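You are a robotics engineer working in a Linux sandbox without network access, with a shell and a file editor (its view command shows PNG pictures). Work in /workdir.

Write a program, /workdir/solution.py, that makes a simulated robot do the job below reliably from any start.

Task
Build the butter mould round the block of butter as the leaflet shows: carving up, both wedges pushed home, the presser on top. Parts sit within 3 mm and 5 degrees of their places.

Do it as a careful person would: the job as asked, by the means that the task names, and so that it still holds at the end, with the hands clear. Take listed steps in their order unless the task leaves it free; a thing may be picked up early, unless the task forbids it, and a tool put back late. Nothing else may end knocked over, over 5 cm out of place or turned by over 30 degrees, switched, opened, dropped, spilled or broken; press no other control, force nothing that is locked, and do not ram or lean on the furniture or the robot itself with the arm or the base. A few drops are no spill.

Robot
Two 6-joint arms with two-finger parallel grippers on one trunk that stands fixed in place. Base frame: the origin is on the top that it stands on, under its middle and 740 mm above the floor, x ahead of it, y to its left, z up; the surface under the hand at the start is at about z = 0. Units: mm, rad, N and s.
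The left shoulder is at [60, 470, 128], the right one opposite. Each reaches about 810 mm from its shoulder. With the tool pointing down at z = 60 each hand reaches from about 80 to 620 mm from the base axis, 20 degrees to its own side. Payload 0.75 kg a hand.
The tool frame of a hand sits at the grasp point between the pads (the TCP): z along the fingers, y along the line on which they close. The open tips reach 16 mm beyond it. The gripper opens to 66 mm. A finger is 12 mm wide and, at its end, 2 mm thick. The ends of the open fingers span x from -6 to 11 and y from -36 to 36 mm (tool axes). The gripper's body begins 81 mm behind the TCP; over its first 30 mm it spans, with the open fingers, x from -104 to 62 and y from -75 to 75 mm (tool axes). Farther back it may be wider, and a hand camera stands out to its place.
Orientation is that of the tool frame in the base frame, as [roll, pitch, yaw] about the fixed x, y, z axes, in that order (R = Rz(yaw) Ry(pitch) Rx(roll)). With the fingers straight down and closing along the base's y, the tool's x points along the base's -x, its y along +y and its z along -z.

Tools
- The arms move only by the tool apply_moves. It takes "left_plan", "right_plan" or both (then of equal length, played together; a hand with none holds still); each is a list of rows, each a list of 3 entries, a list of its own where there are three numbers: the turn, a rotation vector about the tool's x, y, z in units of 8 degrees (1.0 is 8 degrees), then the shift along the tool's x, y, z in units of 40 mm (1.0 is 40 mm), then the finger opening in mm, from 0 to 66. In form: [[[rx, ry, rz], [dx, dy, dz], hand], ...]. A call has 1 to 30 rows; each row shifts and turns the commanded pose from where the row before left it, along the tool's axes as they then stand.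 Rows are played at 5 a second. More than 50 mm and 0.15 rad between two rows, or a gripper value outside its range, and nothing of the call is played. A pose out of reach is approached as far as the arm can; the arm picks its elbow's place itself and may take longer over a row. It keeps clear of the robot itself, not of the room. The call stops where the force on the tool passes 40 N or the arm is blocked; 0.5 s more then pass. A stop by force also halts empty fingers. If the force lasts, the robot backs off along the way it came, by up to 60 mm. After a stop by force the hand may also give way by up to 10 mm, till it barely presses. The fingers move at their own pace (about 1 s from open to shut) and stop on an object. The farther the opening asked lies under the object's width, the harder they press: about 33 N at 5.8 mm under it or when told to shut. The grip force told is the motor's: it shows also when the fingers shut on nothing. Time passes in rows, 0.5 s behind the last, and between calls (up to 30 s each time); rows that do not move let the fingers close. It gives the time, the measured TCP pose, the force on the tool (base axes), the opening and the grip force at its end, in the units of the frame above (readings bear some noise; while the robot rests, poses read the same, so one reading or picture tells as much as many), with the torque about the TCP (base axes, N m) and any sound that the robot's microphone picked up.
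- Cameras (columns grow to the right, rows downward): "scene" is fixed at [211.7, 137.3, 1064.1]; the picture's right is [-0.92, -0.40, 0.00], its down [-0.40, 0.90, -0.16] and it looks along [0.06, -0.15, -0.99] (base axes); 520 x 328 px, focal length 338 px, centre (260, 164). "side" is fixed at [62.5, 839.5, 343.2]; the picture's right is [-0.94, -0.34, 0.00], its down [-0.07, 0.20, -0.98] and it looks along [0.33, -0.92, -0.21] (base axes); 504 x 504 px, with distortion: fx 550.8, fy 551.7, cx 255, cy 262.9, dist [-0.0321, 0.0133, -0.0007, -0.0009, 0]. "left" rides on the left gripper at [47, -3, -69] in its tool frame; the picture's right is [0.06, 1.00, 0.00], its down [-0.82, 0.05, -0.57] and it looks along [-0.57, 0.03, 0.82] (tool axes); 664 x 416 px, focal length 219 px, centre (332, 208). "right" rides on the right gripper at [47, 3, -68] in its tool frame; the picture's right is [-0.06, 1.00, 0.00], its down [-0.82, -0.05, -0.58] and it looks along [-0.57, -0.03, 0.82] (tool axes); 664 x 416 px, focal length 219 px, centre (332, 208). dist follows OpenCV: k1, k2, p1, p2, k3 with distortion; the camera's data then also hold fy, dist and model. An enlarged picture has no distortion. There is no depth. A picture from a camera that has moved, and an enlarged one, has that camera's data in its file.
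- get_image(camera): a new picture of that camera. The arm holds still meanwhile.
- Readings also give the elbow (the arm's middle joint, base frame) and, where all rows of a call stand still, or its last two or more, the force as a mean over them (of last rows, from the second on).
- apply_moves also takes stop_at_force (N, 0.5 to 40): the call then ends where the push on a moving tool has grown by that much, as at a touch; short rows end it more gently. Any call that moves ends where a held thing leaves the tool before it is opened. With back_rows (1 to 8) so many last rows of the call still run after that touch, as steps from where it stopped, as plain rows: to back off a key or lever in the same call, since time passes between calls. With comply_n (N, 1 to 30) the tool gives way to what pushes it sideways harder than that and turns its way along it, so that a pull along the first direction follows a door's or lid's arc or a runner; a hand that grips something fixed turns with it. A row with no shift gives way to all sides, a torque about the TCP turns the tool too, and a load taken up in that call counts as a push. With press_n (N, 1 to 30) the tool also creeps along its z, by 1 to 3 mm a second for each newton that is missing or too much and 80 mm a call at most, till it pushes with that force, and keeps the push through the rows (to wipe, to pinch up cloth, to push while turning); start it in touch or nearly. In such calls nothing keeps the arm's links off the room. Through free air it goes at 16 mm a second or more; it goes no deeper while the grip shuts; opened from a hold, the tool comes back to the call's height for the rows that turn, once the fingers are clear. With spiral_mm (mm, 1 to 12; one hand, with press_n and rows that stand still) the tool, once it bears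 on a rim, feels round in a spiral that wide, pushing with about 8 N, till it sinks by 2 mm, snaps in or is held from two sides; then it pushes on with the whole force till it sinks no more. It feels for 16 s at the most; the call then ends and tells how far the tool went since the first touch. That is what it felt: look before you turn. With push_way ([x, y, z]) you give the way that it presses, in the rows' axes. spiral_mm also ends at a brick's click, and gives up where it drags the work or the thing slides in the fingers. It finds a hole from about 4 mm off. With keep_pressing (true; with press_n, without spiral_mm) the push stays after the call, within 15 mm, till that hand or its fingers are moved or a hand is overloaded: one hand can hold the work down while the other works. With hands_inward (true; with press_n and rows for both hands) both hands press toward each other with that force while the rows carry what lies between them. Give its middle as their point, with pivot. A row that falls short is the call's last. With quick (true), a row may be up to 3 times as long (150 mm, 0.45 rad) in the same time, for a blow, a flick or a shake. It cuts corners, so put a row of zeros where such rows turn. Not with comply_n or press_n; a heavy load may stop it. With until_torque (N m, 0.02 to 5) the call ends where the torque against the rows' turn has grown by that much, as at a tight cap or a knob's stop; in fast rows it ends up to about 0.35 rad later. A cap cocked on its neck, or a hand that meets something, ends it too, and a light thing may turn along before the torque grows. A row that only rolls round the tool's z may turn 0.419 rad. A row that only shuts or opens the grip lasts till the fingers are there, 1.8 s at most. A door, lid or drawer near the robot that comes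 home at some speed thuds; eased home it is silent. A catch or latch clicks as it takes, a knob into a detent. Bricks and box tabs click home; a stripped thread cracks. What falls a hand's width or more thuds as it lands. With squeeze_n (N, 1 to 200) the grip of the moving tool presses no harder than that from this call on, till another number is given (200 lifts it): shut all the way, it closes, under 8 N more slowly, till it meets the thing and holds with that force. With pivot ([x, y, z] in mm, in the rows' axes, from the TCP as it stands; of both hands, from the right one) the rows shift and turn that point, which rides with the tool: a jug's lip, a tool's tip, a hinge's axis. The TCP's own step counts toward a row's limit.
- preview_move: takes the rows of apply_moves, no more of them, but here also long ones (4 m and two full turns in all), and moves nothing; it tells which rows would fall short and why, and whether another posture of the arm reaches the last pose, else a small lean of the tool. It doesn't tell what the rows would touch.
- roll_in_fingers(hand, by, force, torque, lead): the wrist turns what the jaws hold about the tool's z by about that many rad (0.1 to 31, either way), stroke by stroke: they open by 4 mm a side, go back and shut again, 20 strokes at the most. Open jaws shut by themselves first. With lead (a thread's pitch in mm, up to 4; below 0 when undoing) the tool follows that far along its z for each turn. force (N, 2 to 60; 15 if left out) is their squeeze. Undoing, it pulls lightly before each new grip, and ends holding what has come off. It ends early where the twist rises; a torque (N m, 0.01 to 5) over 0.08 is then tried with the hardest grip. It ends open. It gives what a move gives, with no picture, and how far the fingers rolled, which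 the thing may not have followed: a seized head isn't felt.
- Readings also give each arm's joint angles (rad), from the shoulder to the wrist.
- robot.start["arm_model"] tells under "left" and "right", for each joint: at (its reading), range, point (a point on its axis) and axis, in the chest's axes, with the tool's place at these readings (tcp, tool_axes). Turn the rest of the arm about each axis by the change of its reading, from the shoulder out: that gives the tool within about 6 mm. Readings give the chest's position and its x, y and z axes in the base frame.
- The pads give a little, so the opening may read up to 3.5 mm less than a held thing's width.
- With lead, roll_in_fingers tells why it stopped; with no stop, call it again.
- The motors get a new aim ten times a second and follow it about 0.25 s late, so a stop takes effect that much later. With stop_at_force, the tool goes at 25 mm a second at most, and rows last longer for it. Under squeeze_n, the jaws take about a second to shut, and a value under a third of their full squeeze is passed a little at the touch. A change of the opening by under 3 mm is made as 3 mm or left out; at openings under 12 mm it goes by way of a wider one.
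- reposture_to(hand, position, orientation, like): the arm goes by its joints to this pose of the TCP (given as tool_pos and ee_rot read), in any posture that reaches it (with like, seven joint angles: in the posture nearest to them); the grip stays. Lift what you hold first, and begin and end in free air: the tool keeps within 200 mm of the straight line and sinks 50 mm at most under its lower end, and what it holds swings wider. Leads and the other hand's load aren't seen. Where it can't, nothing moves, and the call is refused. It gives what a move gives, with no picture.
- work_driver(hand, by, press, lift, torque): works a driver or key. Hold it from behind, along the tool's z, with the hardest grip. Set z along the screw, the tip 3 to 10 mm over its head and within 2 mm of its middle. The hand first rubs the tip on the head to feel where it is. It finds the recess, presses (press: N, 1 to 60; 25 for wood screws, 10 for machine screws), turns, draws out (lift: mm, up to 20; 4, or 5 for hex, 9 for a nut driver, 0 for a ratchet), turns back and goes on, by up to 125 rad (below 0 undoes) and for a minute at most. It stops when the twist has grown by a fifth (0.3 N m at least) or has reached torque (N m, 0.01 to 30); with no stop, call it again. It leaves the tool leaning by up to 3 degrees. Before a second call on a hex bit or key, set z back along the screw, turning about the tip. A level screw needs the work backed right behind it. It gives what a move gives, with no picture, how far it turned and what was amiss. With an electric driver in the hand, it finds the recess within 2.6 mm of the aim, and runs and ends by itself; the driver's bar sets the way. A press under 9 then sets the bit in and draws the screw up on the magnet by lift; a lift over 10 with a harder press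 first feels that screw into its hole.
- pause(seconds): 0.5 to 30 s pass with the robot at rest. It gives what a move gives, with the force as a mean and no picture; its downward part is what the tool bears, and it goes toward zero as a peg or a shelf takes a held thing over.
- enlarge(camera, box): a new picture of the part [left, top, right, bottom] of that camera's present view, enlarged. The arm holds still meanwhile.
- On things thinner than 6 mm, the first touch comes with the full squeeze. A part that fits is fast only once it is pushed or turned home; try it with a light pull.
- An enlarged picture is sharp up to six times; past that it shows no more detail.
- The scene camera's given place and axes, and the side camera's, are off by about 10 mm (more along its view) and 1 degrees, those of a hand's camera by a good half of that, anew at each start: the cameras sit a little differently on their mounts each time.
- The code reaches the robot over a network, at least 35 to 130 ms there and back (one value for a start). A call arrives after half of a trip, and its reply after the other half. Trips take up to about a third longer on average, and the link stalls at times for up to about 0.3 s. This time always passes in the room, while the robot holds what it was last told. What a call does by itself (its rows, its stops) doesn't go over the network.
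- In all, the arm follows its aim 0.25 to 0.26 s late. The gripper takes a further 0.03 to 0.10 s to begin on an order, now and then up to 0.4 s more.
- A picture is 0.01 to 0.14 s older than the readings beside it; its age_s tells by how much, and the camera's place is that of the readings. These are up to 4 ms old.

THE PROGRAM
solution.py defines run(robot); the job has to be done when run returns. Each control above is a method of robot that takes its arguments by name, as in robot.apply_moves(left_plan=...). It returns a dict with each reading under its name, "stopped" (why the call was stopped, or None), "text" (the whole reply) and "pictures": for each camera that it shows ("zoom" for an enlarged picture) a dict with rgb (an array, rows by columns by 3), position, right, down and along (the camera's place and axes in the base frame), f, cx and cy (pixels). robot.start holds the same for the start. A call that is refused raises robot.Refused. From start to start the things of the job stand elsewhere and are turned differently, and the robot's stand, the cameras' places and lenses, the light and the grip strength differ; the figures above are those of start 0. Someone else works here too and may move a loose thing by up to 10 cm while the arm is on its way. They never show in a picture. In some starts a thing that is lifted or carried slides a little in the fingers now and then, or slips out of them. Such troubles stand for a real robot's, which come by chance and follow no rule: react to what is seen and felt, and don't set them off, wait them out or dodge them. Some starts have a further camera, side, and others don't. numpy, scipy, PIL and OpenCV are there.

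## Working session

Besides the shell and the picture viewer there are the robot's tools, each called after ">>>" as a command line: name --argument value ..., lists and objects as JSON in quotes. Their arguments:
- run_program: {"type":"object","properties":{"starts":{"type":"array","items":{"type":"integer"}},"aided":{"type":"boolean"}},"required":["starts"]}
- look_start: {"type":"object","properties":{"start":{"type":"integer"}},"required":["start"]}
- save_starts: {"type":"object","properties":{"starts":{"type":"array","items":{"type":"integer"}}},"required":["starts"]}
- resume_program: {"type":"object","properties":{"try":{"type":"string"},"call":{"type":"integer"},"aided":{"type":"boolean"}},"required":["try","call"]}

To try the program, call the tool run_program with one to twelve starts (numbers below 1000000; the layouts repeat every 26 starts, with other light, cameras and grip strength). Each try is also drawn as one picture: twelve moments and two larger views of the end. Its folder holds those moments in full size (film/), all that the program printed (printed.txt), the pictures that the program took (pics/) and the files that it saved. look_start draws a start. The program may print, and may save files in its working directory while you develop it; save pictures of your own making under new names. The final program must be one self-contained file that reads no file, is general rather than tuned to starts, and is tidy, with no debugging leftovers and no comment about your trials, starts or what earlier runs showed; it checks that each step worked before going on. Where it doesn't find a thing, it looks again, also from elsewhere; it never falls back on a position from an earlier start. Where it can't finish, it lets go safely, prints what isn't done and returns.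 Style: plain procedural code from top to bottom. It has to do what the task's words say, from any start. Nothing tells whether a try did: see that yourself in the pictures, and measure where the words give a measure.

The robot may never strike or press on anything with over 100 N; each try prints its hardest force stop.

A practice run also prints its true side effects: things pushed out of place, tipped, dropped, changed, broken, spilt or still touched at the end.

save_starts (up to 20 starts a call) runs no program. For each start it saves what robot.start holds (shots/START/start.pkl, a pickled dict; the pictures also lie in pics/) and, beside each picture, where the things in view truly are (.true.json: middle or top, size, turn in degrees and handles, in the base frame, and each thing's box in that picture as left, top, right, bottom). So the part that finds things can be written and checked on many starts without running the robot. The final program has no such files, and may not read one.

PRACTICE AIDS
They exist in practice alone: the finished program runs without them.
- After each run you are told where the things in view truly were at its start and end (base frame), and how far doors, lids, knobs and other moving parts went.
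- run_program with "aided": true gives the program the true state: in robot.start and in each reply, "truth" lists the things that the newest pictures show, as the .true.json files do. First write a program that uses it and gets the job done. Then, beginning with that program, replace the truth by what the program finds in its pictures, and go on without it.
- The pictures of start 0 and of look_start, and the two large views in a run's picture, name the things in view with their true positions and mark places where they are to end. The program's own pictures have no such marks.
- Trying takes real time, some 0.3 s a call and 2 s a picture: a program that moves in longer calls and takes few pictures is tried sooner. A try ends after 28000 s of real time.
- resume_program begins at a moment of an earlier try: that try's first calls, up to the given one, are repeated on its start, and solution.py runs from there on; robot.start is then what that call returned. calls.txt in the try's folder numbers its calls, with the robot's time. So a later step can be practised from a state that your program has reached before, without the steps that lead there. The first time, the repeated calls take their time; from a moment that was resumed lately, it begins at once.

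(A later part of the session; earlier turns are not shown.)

>>> run_program --starts '[105,106,112,113,114,115,116,156,159,160]' --aided true

```text
start 105: the program ran to its end; ended at 1113 s after 646 calls; force stops 0; side effects: none; picture: runs/034_start105/film.png
truly, at the start (base frame, mm): butter mould bed middle [364.0, 99.0, 32.0], turned 127.0 degrees; carved wheat plate middle [205.0, 294.0, 8.0], turned -8.0 degrees; block of cold butter middle [216.0, 529.0, 28.0], turned -80.0 degrees; grooved side board middle [384.0, 419.0, 61.0], turned -110.0 degrees; grooved side board middle [433.0, 401.0, 61.0], turned -110.0 degrees; end board middle [333.0, -139.0, 48.0], turned 5.0 degrees; end board middle [385.0, -135.0, 48.0], turned 5.0 degrees; wedge middle [476.0, -253.0, 57.0], turned -100.0 degrees; tie bar middle [212.0, -306.0, 8.0], turned 33.0 degrees; wedge middle [465.0, -314.0, 57.0], turned -100.0 degrees; tie bar middle [136.0, -64.0, 8.0], turned 154.0 degrees; presser middle [128.0, 171.0, 30.0], turned -101.0 degrees; short drying block middle [359.0, -137.0, 12.0], turned -85.0 degrees; wedge block middle [470.0, -284.0, 18.0], turned -100.0 degrees; long drying block middle [409.0, 410.0, 12.0], turned -110.0 degrees; leaflet middle [610.0, 28.0, 133.0], turned -87.0 degrees
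truly, at the end (base frame, mm): butter mould bed middle [364.0, 98.0, 32.0], turned 127.0 degrees; carved wheat plate middle [365.0, 97.0, 26.0], turned -53.0 degrees; block of cold butter middle [364.0, 99.0, 55.0], turned 127.0 degrees; grooved side board middle [341.0, -351.0, 53.0], turned 105.0 degrees; grooved side board middle [432.0, 401.0, 61.0], turned -110.0 degrees; end board middle [333.0, -139.0, 48.0], turned 5.0 degrees; end board middle [385.0, -135.0, 48.0], turned 5.0 degrees; wedge middle [476.0, -253.0, 57.0], turned -100.0 degrees; tie bar middle [212.0, -306.0, 8.0], turned 33.0 degrees; wedge middle [465.0, -314.0, 57.0], turned -100.0 degrees; tie bar middle [136.0, -64.0, 8.0], turned 154.0 degrees; presser middle [128.0, 171.0, 30.0], turned -101.0 degrees; butter slab middle [217.0, 459.0, 3.0], turned -92.0 degrees; long drying block middle [407.0, 410.0, 12.0], turned -110.0 degrees; wedge block middle [470.0, -284.0, 18.0], turned -100.0 degrees
c47 Trouble: the plate slipped out of the left hand
c152   SOUND 152 thud
c152 Trouble: the butter slipped out of the left hand
c262 Trouble: the side board slipped out of the left hand
c318 Trouble: neither hand can take the side board
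c587 Trouble: no clear way for the right hand
c646 Not done: side board
real 1023 s, cpu 119 s seated 2 looks 67

start 106: the program ran to its end; ended at 910 s after 596 calls; force stops 0; side effects: none; picture: runs/034_start106/film.png
truly, at the start (base frame, mm): butter mould bed middle [316.0, -48.0, 32.0], turned -88.0 degrees; carved wheat plate middle [126.0, 22.0, 8.0], turned -72.0 degrees; block of cold butter middle [249.0, 391.0, 28.0], turned 46.0 degrees; grooved side board middle [380.0, 234.0, 61.0], turned -93.0 degrees; grooved side board middle [432.0, 231.0, 61.0], turned -93.0 degrees; end board middle [325.0, -252.0, 48.0], turned -9.0 degrees; end board middle [377.0, -260.0, 48.0], turned -9.0 degrees; wedge middle [363.0, -420.0, 57.0], turned -106.0 degrees; tie bar middle [456.0, -358.0, 8.0], turned -28.0 degrees; wedge middle [346.0, -479.0, 57.0], turned -106.0 degrees; tie bar middle [182.0, -379.0, 8.0], turned -178.0 degrees; presser middle [171.0, -216.0, 30.0], turned -95.0 degrees; leaflet middle [579.0, -34.0, 133.0], turned -92.0 degrees; long drying block middle [406.0, 232.0, 12.0], turned -93.0 degrees; short drying block middle [351.0, -256.0, 12.0], turned -99.0 degrees; wedge block middle [354.0, -450.0, 18.0], turned -106.0 degrees
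truly, at the end (base frame, mm): butter mould bed middle [317.0, -48.0, 32.0], turned -88.0 degrees; carved wheat plate middle [317.0, -47.0, 26.0], turned -88.0 degrees; block of cold butter middle [317.0, -48.0, 55.0], turned 92.0 degrees; grooved side board middle [282.0, -50.0, 65.0], turned 92.0 degrees; grooved side board middle [353.0, -46.0, 65.0], turned -88.0 degrees; end board middle [325.0, -252.0, 48.0], turned -9.0 degrees; end board middle [377.0, -260.0, 48.0], turned -9.0 degrees; wedge middle [363.0, -420.0, 57.0], turned -106.0 degrees; tie bar middle [456.0, -358.0, 8.0], turned -28.0 degrees; wedge middle [346.0, -479.0, 57.0], turned -106.0 degrees; tie bar middle [182.0, -379.0, 8.0], turned -178.0 degrees; presser middle [171.0, -216.0, 30.0], turned -95.0 degrees; wedge block middle [354.0, -450.0, 18.0], turned -106.0 degrees; butter slab middle [268.0, 354.0, 3.0], turned -82.0 degrees; short drying block middle [351.0, -256.0, 12.0], turned -99.0 degrees; long drying block middle [404.0, 233.0, 12.0], turned -93.0 degrees
c53 Trouble: the plate slipped out of the right hand
c160 Trouble: the butter slipped out of the left hand
c335 Trouble: the side board is not where it was
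c367 Trouble: the side board slipped out of the left hand
c480 Trouble: the side board is not where it was
c596 Done: the mould is built.
real 918 s, cpu 142 s seated 4 looks 53

start 112: the program ran to its end; ended at 1087 s after 701 calls; force stops 0; side effects: none; picture: runs/034_start112/film.png
truly, at the start (base frame, mm): butter mould bed middle [352.0, 12.0, 32.0], turned 90.0 degrees; carved wheat plate middle [280.0, 217.0, 8.0], turned -79.0 degrees; block of cold butter middle [297.0, 485.0, 28.0], turned -42.0 degrees; grooved side board middle [389.0, 265.0, 61.0], turned -79.0 degrees; grooved side board middle [440.0, 275.0, 61.0], turned -79.0 degrees; end board middle [351.0, -170.0, 48.0], turned -3.0 degrees; end board middle [403.0, -172.0, 48.0], turned -3.0 degrees; wedge middle [348.0, -342.0, 57.0], turned -123.0 degrees; tie bar middle [199.0, 72.0, 8.0], turned -25.0 degrees; wedge middle [315.0, -394.0, 57.0], turned -123.0 degrees; tie bar middle [464.0, -241.0, 8.0], turned -17.0 degrees; presser middle [117.0, -103.0, 30.0], turned 30.0 degrees; short drying block middle [377.0, -171.0, 12.0], turned -93.0 degrees; wedge block middle [332.0, -368.0, 18.0], turned -123.0 degrees; long drying block middle [414.0, 270.0, 12.0], turned -79.0 degrees; leaflet middle [647.0, -84.0, 133.0], turned -88.0 degrees
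truly, at the end (base frame, mm): butter mould bed middle [352.0, 11.0, 32.0], turned 90.0 degrees; carved wheat plate middle [352.0, 11.0, 26.0], turned 90.0 degrees; block of cold butter middle [352.0, 12.0, 55.0], turned -91.0 degrees; grooved side board middle [317.0, 12.0, 65.0], turned 90.0 degrees; grooved side board middle [389.0, 10.0, 65.0], turned -90.0 degrees; end board middle [351.0, -170.0, 48.0], turned -3.0 degrees; end board middle [403.0, -172.0, 48.0], turned -3.0 degrees; wedge middle [348.0, -342.0, 57.0], turned -123.0 degrees; tie bar middle [188.0, 78.0, 8.0], turned -14.0 degrees; wedge middle [315.0, -394.0, 57.0], turned -123.0 degrees; tie bar middle [464.0, -241.0, 8.0], turned -17.0 degrees; presser middle [117.0, -103.0, 30.0], turned 30.0 degrees; butter slab middle [262.0, 451.0, 3.0], turned -118.0 degrees; wedge block middle [332.0, -368.0, 18.0], turned -123.0 degrees; long drying block middle [410.0, 270.0, 12.0], turned -79.0 degrees
c42 Trouble: the plate slipped out of the left hand
c151   SOUND 151 thud
c151 Trouble: the butter slipped out of the left hand
c223 Trouble: the left hand did not get hold of the butter
c294 Trouble: the left hand did not get hold of the butter
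c411   SOUND 411 thud
c411 Trouble: the side board slipped out of the left hand
c588 Trouble: the side board slipped out of the left hand
c701 Done: the mould is built.
real 1054 s, cpu 180 s seated 4 looks 61

start 113: the program ran to its end; ended at 895 s after 552 calls; force stops 0; side effects: none; picture: runs/034_start113/film.png
truly, at the start (base frame, mm): butter mould bed middle [387.0, -50.0, 32.0], turned -1.0 degrees; carved wheat plate middle [150.0, 98.0, 8.0], turned -144.0 degrees; block of cold butter middle [208.0, 402.0, 26.0], turned 101.0 degrees; grooved side board middle [415.0, 191.0, 61.0], turned -98.0 degrees; grooved side board middle [466.0, 184.0, 61.0], turned -98.0 degrees; end board middle [497.0, -188.0, 48.0], turned -26.0 degrees; end board middle [544.0, -210.0, 48.0], turned -26.0 degrees; wedge middle [436.0, -326.0, 57.0], turned -91.0 degrees; tie bar middle [102.0, -298.0, 8.0], turned 88.0 degrees; wedge middle [435.0, -388.0, 57.0], turned -91.0 degrees; tie bar middle [258.0, -204.0, 8.0], turned 154.0 degrees; presser middle [348.0, -205.0, 30.0], turned -78.0 degrees; wedge block middle [436.0, -357.0, 18.0], turned -91.0 degrees; long drying block middle [440.0, 188.0, 12.0], turned -98.0 degrees; leaflet middle [616.0, 107.0, 133.0], turned -91.0 degrees; butter slab middle [167.0, 309.0, 3.0], turned -96.0 degrees
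truly, at the end (base frame, mm): butter mould bed middle [390.0, -50.0, 32.0], turned -1.0 degrees; carved wheat plate middle [391.0, -50.0, 26.0], turned 179.0 degrees; block of cold butter middle [389.0, -51.0, 55.0], turned -1.0 degrees; grooved side board middle [391.0, -14.0, 65.0], turned -1.0 degrees; grooved side board middle [390.0, -86.0, 65.0], turned 179.0 degrees; end board middle [497.0, -188.0, 48.0], turned -26.0 degrees; end board middle [544.0, -210.0, 48.0], turned -26.0 degrees; wedge middle [436.0, -326.0, 57.0], turned -91.0 degrees; tie bar middle [102.0, -298.0, 8.0], turned 88.0 degrees; wedge middle [435.0, -388.0, 57.0], turned -91.0 degrees; tie bar middle [258.0, -204.0, 8.0], turned 154.0 degrees; presser middle [348.0, -205.0, 30.0], turned -78.0 degrees; butter slab middle [167.0, 309.0, 3.0], turned -96.0 degrees; wedge block middle [436.0, -357.0, 18.0], turned -91.0 degrees
c44 Trouble: the plate slipped out of the left hand
c176 Trouble: the butter slipped out of the left hand
c276   SOUND 276 thud
c276 Trouble: the side board slipped out of the left hand
c417 Trouble: the side board slipped out of the left hand
c552 Done: the mould is built.
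real 873 s, cpu 128 s seated 4 looks 52

start 114: the program ran to its end; ended at 1496 s after 1004 calls; force stops 0; side effects: none; picture: runs/034_start114/film.png
truly, at the start (base frame, mm): butter mould bed middle [269.0, 44.0, 32.0], turned -7.0 degrees; carved wheat plate middle [263.0, 202.0, 8.0], turned -21.0 degrees; block of cold butter middle [237.0, 424.0, 28.0], turned -87.0 degrees; grooved side board middle [427.0, 263.0, 61.0], turned -83.0 degrees; grooved side board middle [478.0, 269.0, 61.0], turned -83.0 degrees; end board middle [441.0, -112.0, 48.0], turned -23.0 degrees; end board middle [489.0, -132.0, 48.0], turned -23.0 degrees; wedge middle [341.0, -217.0, 57.0], turned -93.0 degrees; tie bar middle [103.0, -186.0, 8.0], turned -67.0 degrees; wedge middle [338.0, -279.0, 57.0], turned -93.0 degrees; tie bar middle [191.0, -335.0, 8.0], turned -92.0 degrees; presser middle [231.0, -86.0, 30.0], turned 9.0 degrees; wedge block middle [339.0, -248.0, 18.0], turned -93.0 degrees; short drying block middle [465.0, -122.0, 12.0], turned -113.0 degrees; long drying block middle [452.0, 266.0, 12.0], turned -83.0 degrees; butter slab middle [271.0, 417.0, 3.0], turned -68.0 degrees
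truly, at the end (base frame, mm): butter mould bed middle [269.0, 44.0, 32.0], turned -6.0 degrees; carved wheat plate middle [269.0, 43.0, 26.0], turned -7.0 degrees; block of cold butter middle [268.0, 44.0, 55.0], turned -7.0 degrees; grooved side board middle [409.0, 70.0, 44.0], turned -137.0 degrees; grooved side board middle [479.0, 269.0, 61.0], turned -83.0 degrees; end board middle [441.0, -112.0, 48.0], turned -23.0 degrees; end board middle [489.0, -132.0, 48.0], turned -23.0 degrees; wedge middle [341.0, -217.0, 57.0], turned -93.0 degrees; tie bar middle [103.0, -186.0, 8.0], turned -67.0 degrees; wedge middle [338.0, -279.0, 57.0], turned -93.0 degrees; tie bar middle [191.0, -335.0, 8.0], turned -92.0 degrees; presser middle [231.0, -86.0, 30.0], turned 9.0 degrees; butter slab middle [271.0, 417.0, 3.0], turned -68.0 degrees; wedge block middle [339.0, -248.0, 18.0], turned -93.0 degrees; long drying block middle [453.0, 266.0, 12.0], turned -83.0 degrees
c46   SOUND 46 thud
c46 Trouble: the plate slipped out of the left hand
c149   SOUND 149 thud
c149 Trouble: the butter slipped out of the left hand
c270 Trouble: the side board slipped out of the left hand
c327 Trouble: neither hand can take the side board
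c382 Trouble: neither hand can take the side board
c437 Trouble: neither hand can take the side board
c492 Trouble: neither hand can take the side board
c547 Trouble: neither hand can take the side board
c602 Trouble: neither hand can take the side board
c657 Trouble: neither hand can take the side board
c712 Trouble: neither hand can take the side board
c783 Trouble: the left hand did not get hold of the side board
c837 Trouble: neither hand can take the side board
c892 Trouble: neither hand can take the side board
c947 Trouble: neither hand can take the side board
c1002 Trouble: neither hand can take the side board
c1004 Not done: side board
real 1345 s, cpu 258 s seated 2 looks 55

start 115: the program ran to its end; ended at 809 s after 531 calls; force stops 0; side effects: none; picture: runs/034_start115/film.png
truly, at the start (base frame, mm): butter mould bed middle [294.0, 84.0, 32.0], turned 56.0 degrees; carved wheat plate middle [281.0, 315.0, 8.0], turned -147.0 degrees; block of cold butter middle [231.0, 438.0, 28.0], turned 175.0 degrees; grooved side board middle [397.0, 393.0, 61.0], turned -95.0 degrees; grooved side board middle [449.0, 388.0, 61.0], turned -95.0 degrees; end board middle [327.0, -107.0, 48.0], turned -28.0 degrees; end board middle [373.0, -132.0, 48.0], turned -28.0 degrees; wedge middle [303.0, -286.0, 57.0], turned -73.0 degrees; tie bar middle [200.0, -412.0, 8.0], turned 154.0 degrees; wedge middle [322.0, -345.0, 57.0], turned -73.0 degrees; tie bar middle [395.0, -325.0, 8.0], turned 11.0 degrees; presser middle [113.0, -233.0, 30.0], turned 118.0 degrees; wedge block middle [313.0, -315.0, 18.0], turned -73.0 degrees; short drying block middle [350.0, -120.0, 12.0], turned -118.0 degrees; leaflet middle [632.0, 44.0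, 133.0], turned -99.0 degrees; long drying block middle [423.0, 390.0, 12.0], turned -95.0 degrees
truly, at the end (base frame, mm): butter mould bed middle [293.0, 85.0, 32.0], turned 56.0 degrees; carved wheat plate middle [293.0, 86.0, 26.0], turned 56.0 degrees; block of cold butter middle [291.0, 86.0, 55.0], turned -124.0 degrees; grooved side board middle [263.0, 105.0, 65.0], turned 56.0 degrees; grooved side board middle [323.0, 65.0, 65.0], turned -124.0 degrees; end board middle [327.0, -107.0, 48.0], turned -28.0 degrees; end board middle [373.0, -132.0, 48.0], turned -28.0 degrees; wedge middle [303.0, -286.0, 57.0], turned -73.0 degrees; tie bar middle [200.0, -412.0, 8.0], turned 154.0 degrees; wedge middle [322.0, -345.0, 57.0], turned -73.0 degrees; tie bar middle [395.0, -325.0, 8.0], turned 11.0 degrees; presser middle [113.0, -233.0, 30.0], turned 118.0 degrees; butter slab middle [261.0, 478.0, 3.0], turned -63.0 degrees; wedge block middle [313.0, -315.0, 18.0], turned -73.0 degrees; long drying block middle [419.0, 391.0, 12.0], turned -95.0 degrees
c46   SOUND 46 thud
c46 Trouble: the plate slipped out of the left hand
c188   SOUND 188 thud
c188 Trouble: the butter slipped out of the left hand
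c285   SOUND 285 thud
c285 Trouble: the side board slipped out of the left hand
c414 Trouble: the side board slipped out of the left hand
c531 Done: the mould is built.
real 821 s, cpu 117 s seated 4 looks 52

start 116: the program ran to its end; ended at 4217 s after 2984 calls; force stops 0; side effects: none; picture: runs/034_start116/film.png
truly, at the start (base frame, mm): butter mould bed middle [392.0, 65.0, 32.0], turned 158.0 degrees; carved wheat plate middle [163.0, 267.0, 8.0], turned -145.0 degrees; block of cold butter middle [251.0, 543.0, 27.0], turned 106.0 degrees; grooved side board middle [428.0, 356.0, 61.0], turned -89.0 degrees; grooved side board middle [480.0, 357.0, 61.0], turned -89.0 degrees; end board middle [425.0, -125.0, 48.0], turned -7.0 degrees; end board middle [476.0, -131.0, 48.0], turned -7.0 degrees; wedge middle [484.0, -250.0, 57.0], turned -56.0 degrees; tie bar middle [183.0, 5.0, 8.0], turned -159.0 degrees; wedge middle [519.0, -302.0, 57.0], turned -56.0 degrees; tie bar middle [104.0, -233.0, 8.0], turned -19.0 degrees; presser middle [290.0, -136.0, 30.0], turned -150.0 degrees; short drying block middle [451.0, -128.0, 12.0], turned -97.0 degrees; wedge block middle [501.0, -276.0, 18.0], turned -56.0 degrees; leaflet middle [653.0, 86.0, 133.0], turned -92.0 degrees; long drying block middle [454.0, 357.0, 12.0], turned -89.0 degrees
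truly, at the end (base frame, mm): butter mould bed middle [392.0, 64.0, 32.0], turned 158.0 degrees; carved wheat plate middle [393.0, 64.0, 26.0], turned -22.0 degrees; block of cold butter middle [391.0, 62.0, 55.0], turned 158.0 degrees; grooved side board middle [588.0, 165.0, 77.0], turned -3.0 degrees; grooved side board middle [406.0, 98.0, 65.0], turned -22.0 degrees; end board middle [425.0, -125.0, 48.0], turned -7.0 degrees; end board middle [476.0, -131.0, 48.0], turned -7.0 degrees; wedge middle [484.0, -250.0, 57.0], turned -56.0 degrees; tie bar middle [183.0, 5.0, 8.0], turned -159.0 degrees; wedge middle [519.0, -302.0, 57.0], turned -56.0 degrees; tie bar middle [104.0, -233.0, 8.0], turned -19.0 degrees; presser middle [290.0, -136.0, 30.0], turned -150.0 degrees; butter slab middle [291.0, 453.0, 3.0], turned -87.0 degrees; long drying block middle [454.0, 357.0, 12.0], turned -89.0 degrees
c42 Trouble: the plate slipped out of the left hand
c148   SOUND 148 thud
c148 Trouble: the butter slipped out of the left hand
c205 Trouble: no clear way for the left hand
c216 Trouble: no clear way for the left hand
c227 Trouble: no clear way for the left hand
c477   SOUND 477 thud
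c477 Trouble: the side board slipped out of the left hand
c607   SOUND 607 thud
c607 Trouble: the side board slipped out of the left hand
c845 Trouble: cannot find the side board
c1079 Trouble: cannot find the side board
c1281 Trouble: neither hand can take the side board
c1517 Trouble: cannot find the side board
c1751 Trouble: cannot find the side board
c1915 Trouble: neither hand can take the side board
c2152 Trouble: cannot find the side board
c2387 Trouble: cannot find the side board
c2515 Trouble: neither hand can take the side board
c2751 Trouble: cannot find the side board
c2984 Trouble: cannot find the side board
c2984 Not done: side board
real 3947 s, cpu 863 s seated 3 looks 56

start 156: the program ran to its end; ended at 1068 s after 672 calls; force stops 0; side effects: none; picture: runs/034_start156/film.png
truly, at the start (base frame, mm): butter mould bed middle [389.0, -16.0, 32.0], turned -59.0 degrees; carved wheat plate middle [198.0, 61.0, 8.0], turned -96.0 degrees; block of cold butter middle [175.0, 280.0, 28.0], turned -65.0 degrees; grooved side board middle [407.0, 301.0, 61.0], turned -89.0 degrees; grooved side board middle [459.0, 302.0, 61.0], turned -89.0 degrees; end board middle [432.0, -210.0, 48.0], turned -5.0 degrees; end board middle [484.0, -214.0, 48.0], turned -5.0 degrees; wedge middle [285.0, -218.0, 57.0], turned -55.0 degrees; tie bar middle [201.0, -389.0, 8.0], turned 84.0 degrees; wedge middle [320.0, -269.0, 57.0], turned -55.0 degrees; tie bar middle [123.0, -236.0, 8.0], turned 18.0 degrees; presser middle [225.0, -98.0, 30.0], turned 84.0 degrees; wedge block middle [303.0, -243.0, 18.0], turned -55.0 degrees; short drying block middle [458.0, -212.0, 12.0], turned -95.0 degrees; long drying block middle [433.0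, 302.0, 12.0], turned -89.0 degrees; butter slab middle [208.0, 283.0, 3.0], turned -91.0 degrees
truly, at the end (base frame, mm): butter mould bed middle [390.0, -16.0, 32.0], turned -59.0 degrees; carved wheat plate middle [391.0, -16.0, 26.0], turned -59.0 degrees; block of cold butter middle [392.0, -15.0, 55.0], turned -59.0 degrees; grooved side board middle [421.0, 3.0, 65.0], turned -59.0 degrees; grooved side board middle [360.0, -35.0, 65.0], turned 121.0 degrees; end board middle [432.0, -210.0, 48.0], turned -5.0 degrees; end board middle [484.0, -214.0, 48.0], turned -5.0 degrees; wedge middle [285.0, -218.0, 57.0], turned -55.0 degrees; tie bar middle [201.0, -389.0, 8.0], turned 84.0 degrees; wedge middle [320.0, -269.0, 57.0], turned -55.0 degrees; tie bar middle [123.0, -236.0, 8.0], turned 18.0 degrees; presser middle [225.0, -98.0, 30.0], turned 84.0 degrees; butter slab middle [208.0, 283.0, 3.0], turned -91.0 degrees; wedge block middle [303.0, -243.0, 18.0], turned -55.0 degrees; long drying block middle [430.0, 303.0, 12.0], turned -89.0 degrees
c43 Trouble: the plate slipped out of the right hand
c152 Trouble: the butter slipped out of the left hand
c286   SOUND 286 thud
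c286 Trouble: the side board slipped out of the left hand
c435   STOP 435 stopped in row 7 (left hand): the held thing left the tool; the commanded pose is now the measured one | t: 674.5 left_
c435 Trouble: the side board slipped out of the left hand
c672 Done: the mould is built.
real 1012 s, cpu 141 s seated 4 looks 73

start 159: the program ran to its end; ended at 769 s after 487 calls; force stops 0; side effects: none; picture: runs/034_start159/film.png
truly, at the start (base frame, mm): butter mould bed middle [394.0, -76.0, 32.0], turned 172.0 degrees; carved wheat plate middle [143.0, -14.0, 8.0], turned 118.0 degrees; block of cold butter middle [182.0, 284.0, 28.0], turned -130.0 degrees; grooved side board middle [416.0, 227.0, 61.0], turned -63.0 degrees; grooved side board middle [463.0, 251.0, 61.0], turned -63.0 degrees; end board middle [328.0, -229.0, 48.0], turned -18.0 degrees; end board middle [378.0, -245.0, 48.0], turned -18.0 degrees; wedge middle [479.0, -391.0, 57.0], turned -105.0 degrees; tie bar middle [192.0, -206.0, 8.0], turned 150.0 degrees; wedge middle [463.0, -451.0, 57.0], turned -105.0 degrees; tie bar middle [189.0, -341.0, 8.0], turned -83.0 degrees; presser middle [336.0, -455.0, 30.0], turned 168.0 degrees; short drying block middle [353.0, -237.0, 12.0], turned -108.0 degrees; wedge block middle [471.0, -421.0, 18.0], turned -105.0 degrees; long drying block middle [440.0, 239.0, 12.0], turned -63.0 degrees; butter slab middle [211.0, 287.0, 3.0], turned -108.0 degrees
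truly, at the end (base frame, mm): butter mould bed middle [394.0, -76.0, 32.0], turned 172.0 degrees; carved wheat plate middle [395.0, -77.0, 26.0], turned -8.0 degrees; block of cold butter middle [393.0, -78.0, 55.0], turned 172.0 degrees; grooved side board middle [389.0, -112.0, 65.0], turned 171.0 degrees; grooved side board middle [399.0, -40.0, 65.0], turned -8.0 degrees; end board middle [328.0, -229.0, 48.0], turned -18.0 degrees; end board middle [378.0, -245.0, 48.0], turned -18.0 degrees; wedge middle [479.0, -391.0, 57.0], turned -105.0 degrees; tie bar middle [192.0, -206.0, 8.0], turned 150.0 degrees; wedge middle [463.0, -451.0, 57.0], turned -105.0 degrees; tie bar middle [189.0, -341.0, 8.0], turned -83.0 degrees; presser middle [336.0, -455.0, 30.0], turned 168.0 degrees; butter slab middle [211.0, 287.0, 3.0], turned -108.0 degrees; wedge block middle [471.0, -421.0, 18.0], turned -105.0 degrees; short drying block middle [353.0, -237.0, 12.0], turned -108.0 degrees
c41 Trouble: the plate slipped out of the right hand
c154   SOUND 154 thud
c154 Trouble: the butter slipped out of the left hand
c339 Trouble: the side board slipped out of the left hand
c487 Done: the mould is built.
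real 745 s, cpu 98 s seated 4 looks 51

start 160: the program ran to its end; ended at 697 s after 442 calls; force stops 0; side effects: none; picture: runs/034_start160/film.png
truly, at the start (base frame, mm): butter mould bed middle [220.0, -32.0, 32.0], turned -172.0 degrees; carved wheat plate middle [224.0, 122.0, 8.0], turned 175.0 degrees; block of cold butter middle [252.0, 345.0, 28.0], turned -174.0 degrees; grooved side board middle [389.0, 289.0, 61.0], turned -101.0 degrees; grooved side board middle [440.0, 279.0, 61.0], turned -101.0 degrees; end board middle [284.0, -243.0, 48.0], turned 3.0 degrees; end board middle [336.0, -240.0, 48.0], turned 3.0 degrees; wedge middle [443.0, -268.0, 57.0], turned -62.0 degrees; tie bar middle [348.0, -400.0, 8.0], turned 172.0 degrees; wedge middle [472.0, -322.0, 57.0], turned -62.0 degrees; tie bar middle [226.0, -372.0, 8.0], turned 57.0 degrees; presser middle [446.0, -91.0, 30.0], turned 40.0 degrees; short drying block middle [310.0, -241.0, 12.0], turned -87.0 degrees; wedge block middle [458.0, -295.0, 18.0], turned -62.0 degrees; long drying block middle [415.0, 284.0, 12.0], turned -101.0 degrees; butter slab middle [283.0, 326.0, 3.0], turned -84.0 degrees
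truly, at the end (base frame, mm): butter mould bed middle [220.0, -32.0, 32.0], turned -172.0 degrees; carved wheat plate middle [220.0, -32.0, 26.0], turned 8.0 degrees; block of cold butter middle [219.0, -32.0, 55.0], turned 8.0 degrees; grooved side board middle [225.0, -67.0, 65.0], turned -172.0 degrees; grooved side board middle [215.0, 4.0, 65.0], turned 8.0 degrees; end board middle [284.0, -243.0, 48.0], turned 3.0 degrees; end board middle [336.0, -240.0, 48.0], turned 3.0 degrees; wedge middle [443.0, -268.0, 57.0], turned -62.0 degrees; tie bar middle [348.0, -400.0, 8.0], turned 172.0 degrees; wedge middle [472.0, -322.0, 57.0], turned -62.0 degrees; tie bar middle [226.0, -372.0, 8.0], turned 57.0 degrees; presser middle [446.0, -91.0, 30.0], turned 40.0 degrees; butter slab middle [283.0, 326.0, 3.0], turned -84.0 degrees; short drying block middle [310.0, -241.0, 12.0], turned -87.0 degrees; long drying block middle [414.0, 285.0, 12.0], turned -101.0 degrees; wedge block middle [458.0, -295.0, 18.0], turned -62.0 degrees
c43   SOUND 43 thud
c43 Trouble: the plate slipped out of the left hand
c155   SOUND 155 thud
c155 Trouble: the butter slipped out of the left hand
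c333 Trouble: the side board slipped out of the left hand
c442 Done: the mould is built.
real 700 s, cpu 99 s seated 4 looks 45
```

```bash
cd /workdir
for s in 105 114; do echo == $s; awk '/side board slipped/{f=1} f' runs/034_start$s/log.txt | grep -v "misfit\|  look\|SEARCH" | sed 's/TRUTH/|/g' | cut -c1-200 | head -34; done
```

```text
== 105
Trouble: the side board slipped out of the left hand
LOSTAT side board 1 [398.2 295.8 134.2|-1.2 0.9 -158.6] from [376.9 420.0 8.0|-0.0 0.0 -110.0]
LOCATE c290 side board 1 0.94 3 [456.6 258.1   6.1] yaw -126 tilt 90 z -0..12 4s | [463.0, 256.0, 6.0] -126.0 90 [0.0, 12.0] | [432.0, 401.0, 61.0] -110.0 0 [8.0, 113.0]
LOCATE c312 side board 1 0.81 4 [457.  257.8   5.4] yaw -126 tilt 90 z -1..12 11s | [463.0, 256.0, 6.0] -126.0 90 [0.0, 12.0] | [432.0, 401.0, 61.0] -110.0 0 [8.0, 113.0]
PLAN c318 none for {'side board 1'} 0s
Trouble: neither hand can take the side board
LOSTAT side board 1 [414.6 288.7 5.4|-48.5 94.7 -95.1] from [376.9 420.0 8.0|-0.0 0.0 -110.0]
LOCATE c345 side board 1 0.94 3 [456.3 258.2   6.2] yaw -126 tilt 90 z -0..12 6s | [463.0, 256.0, 6.0] -126.0 90 [0.0, 12.0] | [432.0, 401.0, 61.0] -110.0 0 [8.0, 113.0]
LOCATE c367 side board 1 0.85 4 [456.4 258.3   6.6] yaw -126 tilt 90 z 0..13 10s | [463.0, 256.0, 6.0] -126.0 90 [0.0, 12.0] | [432.0, 401.0, 61.0] -110.0 0 [8.0, 113.0]
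PLAN c373 side board 1 right 7.7 at[ 0.  0. 72.] z[ 0. -0. -1.] x[1. 0. 0.] FROM at[-80.  -0.  95.] z[-0.  1. -0.] x[0. 0. 1.] [200.0 0.0 110.0|-0.0 -68.7 166.4] 1s
PLAN c391 side board 1 right 2.0 at[ 0.  0. 72.] z[ 0. -0. -1.] x[1. 0. 0.] FROM at[-80.  -0.  97.] z[ 0.8  0.6 -0.3] x[0.3 0.2 0.9] [200.0 90.0 110.0|23.7 55.1 -111.0] 0s
PLAN c407 side board 1 left 5.0 at[44.  0. 72.] z[-0.8 -0.  -0.6] x[ 0.6  0.  -0.8] FROM at[ 1. -0. 71.] z[ 0. -0. -1.] x[1. 0. 0.] [200.0 -90.0 110.0|0.0 0.0 90.0] 2s
PLAN c426 side board 1 right 2.1 at[ 0.  0. 72.] z[ 0.2 -0.  -1. ] x[1.  0.  0.2] FROM at[43. -0. 70.] z[-0.8 -0.  -0.6] x[ 0.6 -0.  -0.8] [200.0 0.0 110.0|0.0 0.0 30.0] 1s
PLAN c445 side board 1 left 4.3 at[44.  0. 72.] z[-0.6 -0.  -0.8] x[ 0.8  0.  -0.6] FROM at[ 1.  0. 69.] z[ 0.2  0.  -1. ] x[1.  0.  0.2] [200.0 0.0 110.0|0.0 0.0 90.0] 2s
PLAN c466 side board 1 right 2.3 at[-22.   0.  72.] z[ 0.2 -0.  -1. ] x[1.  0.  0.2] FROM at[43. -0. 72.] z[-0.7 -0.  -0.8] x[ 0.8 -0.  -0.7] [200.0 0.0 110.0|0.0 0.0 30.0] 1s
PLAN c484 side board 1 left 3.5 at[22.  0. 72.] z[-0.6 -0.  -0.8] x[ 0.8  0.  -0.6] FROM at[-22.  -0.  68.] z[ 0.2 -0.  -1. ] x[1.  0.  0.2] [200.0 0.0 110.0|0.0 0.0 90.0] 1s
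PLAN c503 side board 1 right 2.6 at[-22.   0.  72.] z[ 0.3 -0.  -0.9] x[0.9 0.  0.3] FROM at[22. -0. 72.] z[-0.6 -0.  -0.8] x[ 0.8  0.  -0.6] [200.0 0.0 110.0|0.0 0.0 30.0] 0s
PLAN c523 side board 1 left 3.3 at[ 0.  0. 72.] z[-0.6 -0.  -0.8] x[ 0.8  0.  -0.6] FROM at[-20.   0.  72.] z[ 0.3  0.  -0.9] x[ 0.9 -0.   0.3] [200.0 0.0 110.0|0.0 0.0 30.0] 2s
PLAN c545 side board 1 right 3.0 at[-22.   0.  72.] z[ 0.5 -0.  -0.9] x[0.9 0.  0.5] FROM at[-0. -0. 70.] z[-0.7 -0.  -0.8] x[ 0.8 -0.  -0.7] [200.0 0.0 110.0|0.0 0.0 60.0] 1s
PLAN c567 side board 1 left 2.7 at[ 0.  0. 72.] z[-0.5 -0.  -0.9] x[ 0.9  0.  -0.5] FROM at[-22.  -0.  72.] z[ 0.5  0.  -0.9] x[ 0.9 -0.   0.5] [200.0 0.0 110.0|0.0 0.0 60.0] 1s
  ROUTE right None 4.2s
Trouble: no clear way for the right hand
PLAN c604 side board 1 right 3.5 at[-22.   0.  72.] z[ 0.6 -0.  -0.8] x[0.8 0.  0.6] FROM at[-1.  0. 70.] z[-0.5  0.  -0.9] x[ 0.9  0.  -0.5] [200.0 0.0 110.0|0.0 0.0 60.0] 1s
Not done: side board
== 114
Trouble: the side board slipped out of the left hand
LOSTAT side board 1 [265.7 7.5 117.7|-0.7 0.2 173.7] from [424.9 259.0 8.0|-0.0 0.0 -82.9]
LOCATE c299 side board 1 0.87 3 [407.  67.  44.] yaw -137 tilt 109 z -2..94 11s | [409.0, 70.0, 44.0] -137.0 108 [-6.0, 93.0] | [479.0, 269.0, 61.0] -83.0 0 [8.0, 113.0]
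LOCATE c321 side board 1 0.79 4 [406.8  67.2  44. ] yaw -137 tilt 108 z -1..94 8s | [409.0, 70.0, 44.0] -137.0 108 [-6.0, 93.0] | [479.0, 269.0, 61.0] -83.0 0 [8.0, 113.0]
PLAN c327 none for {'side board 1'} 0s
Trouble: neither hand can take the side board
LOSTAT side board 1 [376.7 106.8 60.6|-64.8 121.8 -98.0] from [424.9 259.0 8.0|-0.0 0.0 -82.9]
LOCATE c354 side board 1 0.87 3 [406.3  67.2  43.9] yaw -137 tilt 108 z -1..93 7s | [409.0, 70.0, 44.0] -137.0 108 [-6.0, 93.0] | [479.0, 269.0, 61.0] -83.0 0 [8.0, 113.0]
LOCATE c376 side board 1 0.79 4 [406.4  67.1  43.9] yaw -137 tilt 108 z -1..93 7s | [409.0, 70.0, 44.0] -137.0 108 [-6.0, 93.0] | [479.0, 269.0, 61.0] -83.0 0 [8.0, 113.0]
PLAN c382 none for {'side board 1'} 0s
Trouble: neither hand can take the side board
LOSTAT side board 1 [376.3 106.9 60.4|-64.7 121.8 -98.4] from [424.9 259.0 8.0|-0.0 0.0 -82.9]
LOCATE c409 side board 1 0.88 3 [406.9  67.2  43.9] yaw -137 tilt 108 z -1..93 5s | [409.0, 70.0, 44.0] -137.0 108 [-6.0, 93.0] | [479.0, 269.0, 61.0] -83.0 0 [8.0, 113.0]
LOCATE c431 side board 1 0.80 4 [406.8  67.4  43.8] yaw -137 tilt 108 z -1..93 11s | [409.0, 70.0, 44.0] -137.0 108 [-6.0, 93.0] | [479.0, 269.0, 61.0] -83.0 0 [8.0, 113.0]
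PLAN c437 none for {'side board 1'} 0s
Trouble: neither hand can take the side board
LOSTAT side board 1 [376.6 107.0 60.2|-64.7 121.5 -98.3] from [424.9 259.0 8.0|-0.0 0.0 -82.9]
LOCATE c464 side board 1 0.86 3 [406.7  67.2  43.9] yaw -137 tilt 108 z -1..93 6s | [409.0, 70.0, 44.0] -137.0 108 [-6.0, 93.0] | [479.0, 269.0, 61.0] -83.0 0 [8.0, 113.0]
LOCATE c486 side board 1 0.80 4 [406.7  67.1  44. ] yaw -137 tilt 108 z -1..93 6s | [409.0, 70.0, 44.0] -137.0 108 [-6.0, 93.0] | [479.0, 269.0, 61.0] -83.0 0 [8.0, 113.0]
PLAN c492 none for {'side board 1'} 0s
Trouble: neither hand can take the side board
LOSTAT side board 1 [376.6 106.8 60.6|-64.8 121.8 -98.1] from [424.9 259.0 8.0|-0.0 0.0 -82.9]
LOCATE c519 side board 1 0.88 3 [406.7  67.1  44. ] yaw -137 tilt 108 z -1..93 5s | [409.0, 70.0, 44.0] -137.0 108 [-6.0, 93.0] | [479.0, 269.0, 61.0] -83.0 0 [8.0, 113.0]
LOCATE c541 side board 1 0.82 4 [406.8  67.2  43.9] yaw -137 tilt 108 z -1..93 8s | [409.0, 70.0, 44.0] -137.0 108 [-6.0, 93.0] | [479.0, 269.0, 61.0] -83.0 0 [8.0, 113.0]
PLAN c547 none for {'side board 1'} 0s
Trouble: neither hand can take the side board
LOSTAT side board 1 [376.7 106.8 60.5|-64.8 121.7 -98.1] from [424.9 259.0 8.0|-0.0 0.0 -82.9]
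LOCATE c574 side board 1 0.87 3 [406.6  67.8  44.1] yaw -137 tilt 108 z -1..93 5s | [409.0, 70.0, 44.0] -137.0 108 [-6.0, 93.0] | [479.0, 269.0, 61.0] -83.0 0 [8.0, 113.0]
LOCATE c596 side board 1 0.79 4 [406.6  67.8  43.9] yaw -137 tilt 108 z -1..93 6s | [409.0, 70.0, 44.0] -137.0 108 [-6.0, 93.0] | [479.0, 269.0, 61.0] -83.0 0 [8.0, 113.0]
PLAN c602 none for {'side board 1'} 0s
Trouble: neither hand can take the side board
LOSTAT side board 1 [376.4 107.4 60.5|-64.8 121.7 -98.1] from [424.9 259.0 8.0|-0.0 0.0 -82.9]
LOCATE c629 side board 1 0.87 3 [406.8  67.3  44.1] yaw -137 tilt 108 z -1..93 5s | [409.0, 70.0, 44.0] -137.0 108 [-6.0, 93.0] | [479.0, 269.0, 61.0] -83.0 0 [8.0, 113.0]
LOCATE c651 side board 1 0.75 4 [406.9  67.2  44. ] yaw -137 tilt 109 z -1..94 6s | [409.0, 70.0, 44.0] -137.0 108 [-6.0, 93.0] | [479.0, 269.0, 61.0] -83.0 0 [8.0, 113.0]
```

```bash
cd /workdir; for s in 116; do echo == $s; awk '/butter slipped/{f=1} f' runs/034_start$s/log.txt | grep -v "misfit\|  look\|SEARCH" | sed 's/TRUTH/|/g' | cut -c1-180 | head -36; done; echo == 112;  awk '/butter slipped/{f=1} /side board slipped/{f=0} f' runs/034_start112/log.txt | grep -v "misfit\|SEARCH" | sed 's/TRUTH/|/g' | cut -c1-180 | head -30; echo == 106; awk '/butter slipped/{f=1} f' runs/034_start106/log.txt | grep -v "misfit" | sed 's/TRUTH/|/g' | cut -c1-180 | grep -B3 -A3 "not where"
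```

```text
== 116
Trouble: the butter slipped out of the left hand
LOSTAT butter [335.3 501.0 182.1|-3.9 -3.9 -144.6] from [254.4 545.7 0.7|-3.5 -1.8 -74.5]
LOCATE c176 butter 0.78 3 [188.2 534.8  51.1] yaw 96 tilt 90 z -0..103 6s | [184.0, 549.0, 27.0] 97.0 90 [0.0, 53.0]
LOCATE c203 butter 0.69 4 [186.7 553.3  27.7] yaw -84 tilt 89 z 1..55 9s | [184.0, 549.0, 27.0] 97.0 90 [0.0, 53.0]
PLAN c203 none for {'butter'} 7s
  ROUTE left None 8.5s
Trouble: no clear way for the left hand
PLAN c215 none for {'butter'} 12s
  ROUTE left None 5.7s
Trouble: no clear way for the left hand
PLAN c226 none for {'butter'} 3s
  ROUTE left None 4.4s
Trouble: no clear way for the left hand
PLAN c237 none for {'butter'} 8s
LOSTAT butter [189.4 246.4 26.4|-67.3 -72.4 76.3] from [164.9 550.9 27.4|-71.3 64.2 -65.1]
LOCATE c291 butter 0.95 3 [183.2 248.2  26.5] yaw -77 tilt 90 z -1..54 11s | [184.0, 243.0, 27.0] -77.0 90 [0.0, 53.0]
LOCATE c315 butter 0.92 4 [182.8 248.4  27.5] yaw -78 tilt 90 z 1..54 11s | [184.0, 243.0, 27.0] -77.0 90 [0.0, 53.0]
PLAN c315 none for {'butter'} 5s
LOSTAT butter [141.4 198.5 14.4|-33.5 -18.3 56.4] from [161.3 243.7 27.5|-74.5 60.0 -59.9]
LOCATE c374 butter 1.00 3 [146.4 194.8  22.4] yaw 59 tilt 0 z -0..45 6s | [148.0, 189.0, 22.0] 60.0 0 [0.0, 44.0]
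LOCATE c399 butter 0.99 4 [146.4 195.   22.8] yaw -121 tilt 1 z 0..45 7s | [148.0, 189.0, 22.0] 60.0 0 [0.0, 44.0]
PLAN c399 butter left 0.2 at[ 0. -0. 33.] z[ 0.  0. -1.] x[-1.  0. -0.] 20s
PLAN c462 side board 2 left 0.8 at[ 0.  0. 72.] z[-0.2  0.  -1. ] x[-1.   0.   0.2] 3s
  ARMED side board 2 9.9
  SOUND 477 thud
Trouble: the side board slipped out of the left hand
LOSTAT side board 2 [374.8 35.0 115.5|0.5 0.4 157.4] from [480.4 358.3 8.0|-0.0 0.0 -89.6]
LOCATE c506 side board 2 0.88 3 [375.3  33.9  64.2] yaw 158 tilt 0 z 12..117 6s | [428.0, 356.0, 61.0] -89.0 0 [8.0, 113.0] | [380.0, 31.0, 65.0] 158.0 0 [12.0, 117.0]
LOCATE c528 side board 2 0.85 4 [374.8  34.   64.3] yaw 158 tilt 0 z 12..117 10s | [428.0, 356.0, 61.0] -89.0 0 [8.0, 113.0] | [380.0, 31.0, 65.0] 158.0 0 [12.0, 117.0]
PLAN c534 side board 2 left 2.6 at[ 0. -0. 72.] z[-0.  0. -1.] x[-1.  0.  0.] 4s
PLAN c591 side board 1 left 1.0 at[ 0. -0. 72.] z[-0.2  0.  -1. ] x[-1.   0.   0.2] 1s
  ARMED side board 1 6.2
  SOUND 607 thud
Trouble: the side board slipped out of the left hand
LOSTAT side board 1 [377.3 35.3 117.3|-0.1 0.6 157.6] from [427.4 358.0 8.0|-0.3 0.4 -89.5]
LOCATE c636 side board 1 0.56 3 [615.6 161.   12.9] yaw -5 tilt 87 z 0..25 4s | [588.0, 165.0, 77.0] -3.0 90 [0.0, 155.0] | [406.0, 98.0, 65.0] -22.0 0 [12.0, 117.0]
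== 112
Trouble: the butter slipped out of the left hand
LOSTAT butter [439.5 240.7 178.7|1.1 -9.2 35.1] from [296.8 483.7 5.9|-2.6 0.9 -42.0]
LOCATE c179 butter 0.86 3 [282.1 475.3  28.3] yaw -39 tilt 8 z 3..54 7s | [283.0, 476.0, 28.0] -39.0 0 [6.0, 50.0]
LOCATE c203 butter 0.77 4 [353.6  11.5  52.5] yaw 90 tilt 4 z 28..77 7s | [283.0, 476.0, 28.0] -39.0 0 [6.0, 50.0]
PLAN c203 butter left 0.6 at[-0. -0. 33.] z[-0.2 -0.  -1. ] x[ 1.  -0.  -0.2] 28s
  look013 c207  0.63 v0.83 / 0.68 v0.85 l[1.4 0.5 -0.5|0.2 -0.1 -0.1] go 0.6+0 3.3-2 3.6-4
  look014 c212  0.70 v0.84 / 0.80 v0.88 go 1.4+1 2.1+0 2.7-2 0.8+2
  look015 c215  0.33 v0.70 / 0.23 v0.74 / 0.79 v0.89 go 2.7-0 1.3-0
Trouble: the left hand did not get hold of the butter
LOSTAT butter [351.2 15.2 17.2|-0.1 0.0 90.1] from [352.1 11.8 30.6|3.7 2.6 90.1]
LOCATE c249 butter 0.87 3 [282.  475.2  28.5] yaw -39 tilt 8 z 3..54 8s | [283.0, 476.0, 28.0] -39.0 0 [6.0, 50.0]
LOCATE c273 butter 0.59 4 [353.7  12.4  45.6] yaw -90 tilt 2 z 22..70 6s | [283.0, 476.0, 28.0] -39.0 0 [6.0, 50.0]
PLAN c273 butter left 1.0 at[-0.  0. 33.] z[ 0.2  0.  -1. ] x[-1.   0.  -0.2] 26s
  look016 c277  0.64 v0.88 / 0.79 v0.91 l[2.4 0.4 -0.9|0.2 -0.1 -0.0] go 1.5+4 1.2-2 1.8-3 0.4+0 0.6-1
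  look017 c283  0.56 v0.81 / 0.61 v0.82 / 0.45 v0.76 / 0.72 v0.88 go 1.6+3 2.6-2 1.9+0 2.3+1 1.4-1
  look018 c286  0.64 v0.87 / 0.67 v0.88 go 1.4+2 0.9-1
Trouble: the left hand did not get hold of the butter
LOSTAT butter [353.0 9.9 10.5|1.6 5.0 -88.2] from [353.3 13.1 23.6|0.6 1.9 -90.0]
LOCATE c320 butter 0.87 3 [282.2 475.6  28.1] yaw 141 tilt 8 z 2..54 10s | [283.0, 476.0, 28.0] -39.0 0 [6.0, 50.0]
LOCATE c342 butter 0.65 4 [283.6 476.2  29.3] yaw -40 tilt 0 z 7..52 14s | [283.0, 476.0, 28.0] -39.0 0 [6.0, 50.0]
PLAN c342 butter left 0.6 at[-0. -0. 33.] z[ 0.3 -0.  -0.9] x[0.9 0.  0.3] 16s
  look019 c346  0.72 v0.72 / 0.72 v0.72 / 0.72 v0.72 l[0.6 -1.0 -1.4|0.0 0.1 0.0] go 2.1-1 1.2-2 2.2+4 1.3-1 1.7-4
  look020 c348  0.79 v0.79 go 1.3+1
  look021 c351  0.93 v0.93 go 2.2+0 1.1-0
  look022 c361  0.93 v0.95,0.95 l[-1.1 -1.0 -0.6|0.4 -0.1 0.2] r[-0.3 -0.2 -0.9|0.3 -0.2 -0.5] g[-1.4 0.0 6.2|0.0 -0.7 -0.1] go 0.4+1 5.4-2
  look023 c366  0.97 v0.96,0.96 go 1.4-2 1.1-3 0.3-1
  look024 c369  0.97 v0.95,0.96 go 0.6+3
  look025 c378  0.97 v0.96,0.96 go 4.6-4 4.9-3 1.1+1 1.1+2 2.1+2 1.3+0 0.8+0
  look026 c383  0.96 v0.96,0.95 go 3.0+3 2.1-0 0.7+0
  look027 c388  0.99 v0.98,0.97 go 1.0+1
== 106
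  look024 c329  0.99 v0.95,0.97 go 2.6+5
PLAN c329 side board 1 left 1.5 at[-22.  -0.  72.] z[ 0.3 -0.  -0.9] x[ 0.9 -0.   0.3] 3s
  look025 c333 FAILED 0.32 v0.68 / 0.32 v0.68 / 0.32 v0.68 l[0.0 0.0 0.0|-0.0 -0.0 -0.0] go
Trouble: the side board is not where it was
  look026 c350  0.96 v0.93,0.90 l[-0.0 0.0 -0.7|0.1 -0.2 0.0] r[-0.2 0.1 -1.1|-0.0 -0.1 -0.1] go 0.6-1
  look027 c352  0.94 v0.94,0.89 go
PLAN c352 side board 2 left 1.5 at[-22.  -0.  72.] z[ 0.3 -0.  -0.9] x[ 0.9 -0.   0.3] 3s
--
  look040 c474  0.95 v0.98,0.94 go 1.0-0
PLAN c474 side board 1 left 1.2 at[22.  0. 72.] z[-0.2  0.  -1. ] x[-1.   0.   0.2] 1s
  look041 c478 FAILED 0.07 v0.61 / 0.13 v0.61 / 0.27 v0.61 l[0.0 0.0 0.0|0.0 -0.0 0.0] go
Trouble: the side board is not where it was
LOSTAT side board 1 [381.6 234.3 8.0|0.1 -0.0 -92.6] from [381.6 234.3 8.0|0.1 -0.0 -92.6]
LOCATE c506 side board 1 0.96 3 [388.4 233.8  62.1] yaw -93 tilt 8 z 9..115 5s | [385.0, 233.0, 61.0] -93.0 9 [8.0, 113.0] | [353.0, -46.0, 65.0] -88.0 0 [12.0, 117.0]
LOCATE c530 side board 1 0.75 4 [388.2 234.   60.2] yaw -93 tilt 9 z 6..114 6s | [385.0, 233.0, 61.0] -93.0 9 [8.0, 113.0] | [353.0, -46.0, 65.0] -88.0 0 [12.0, 117.0]
```

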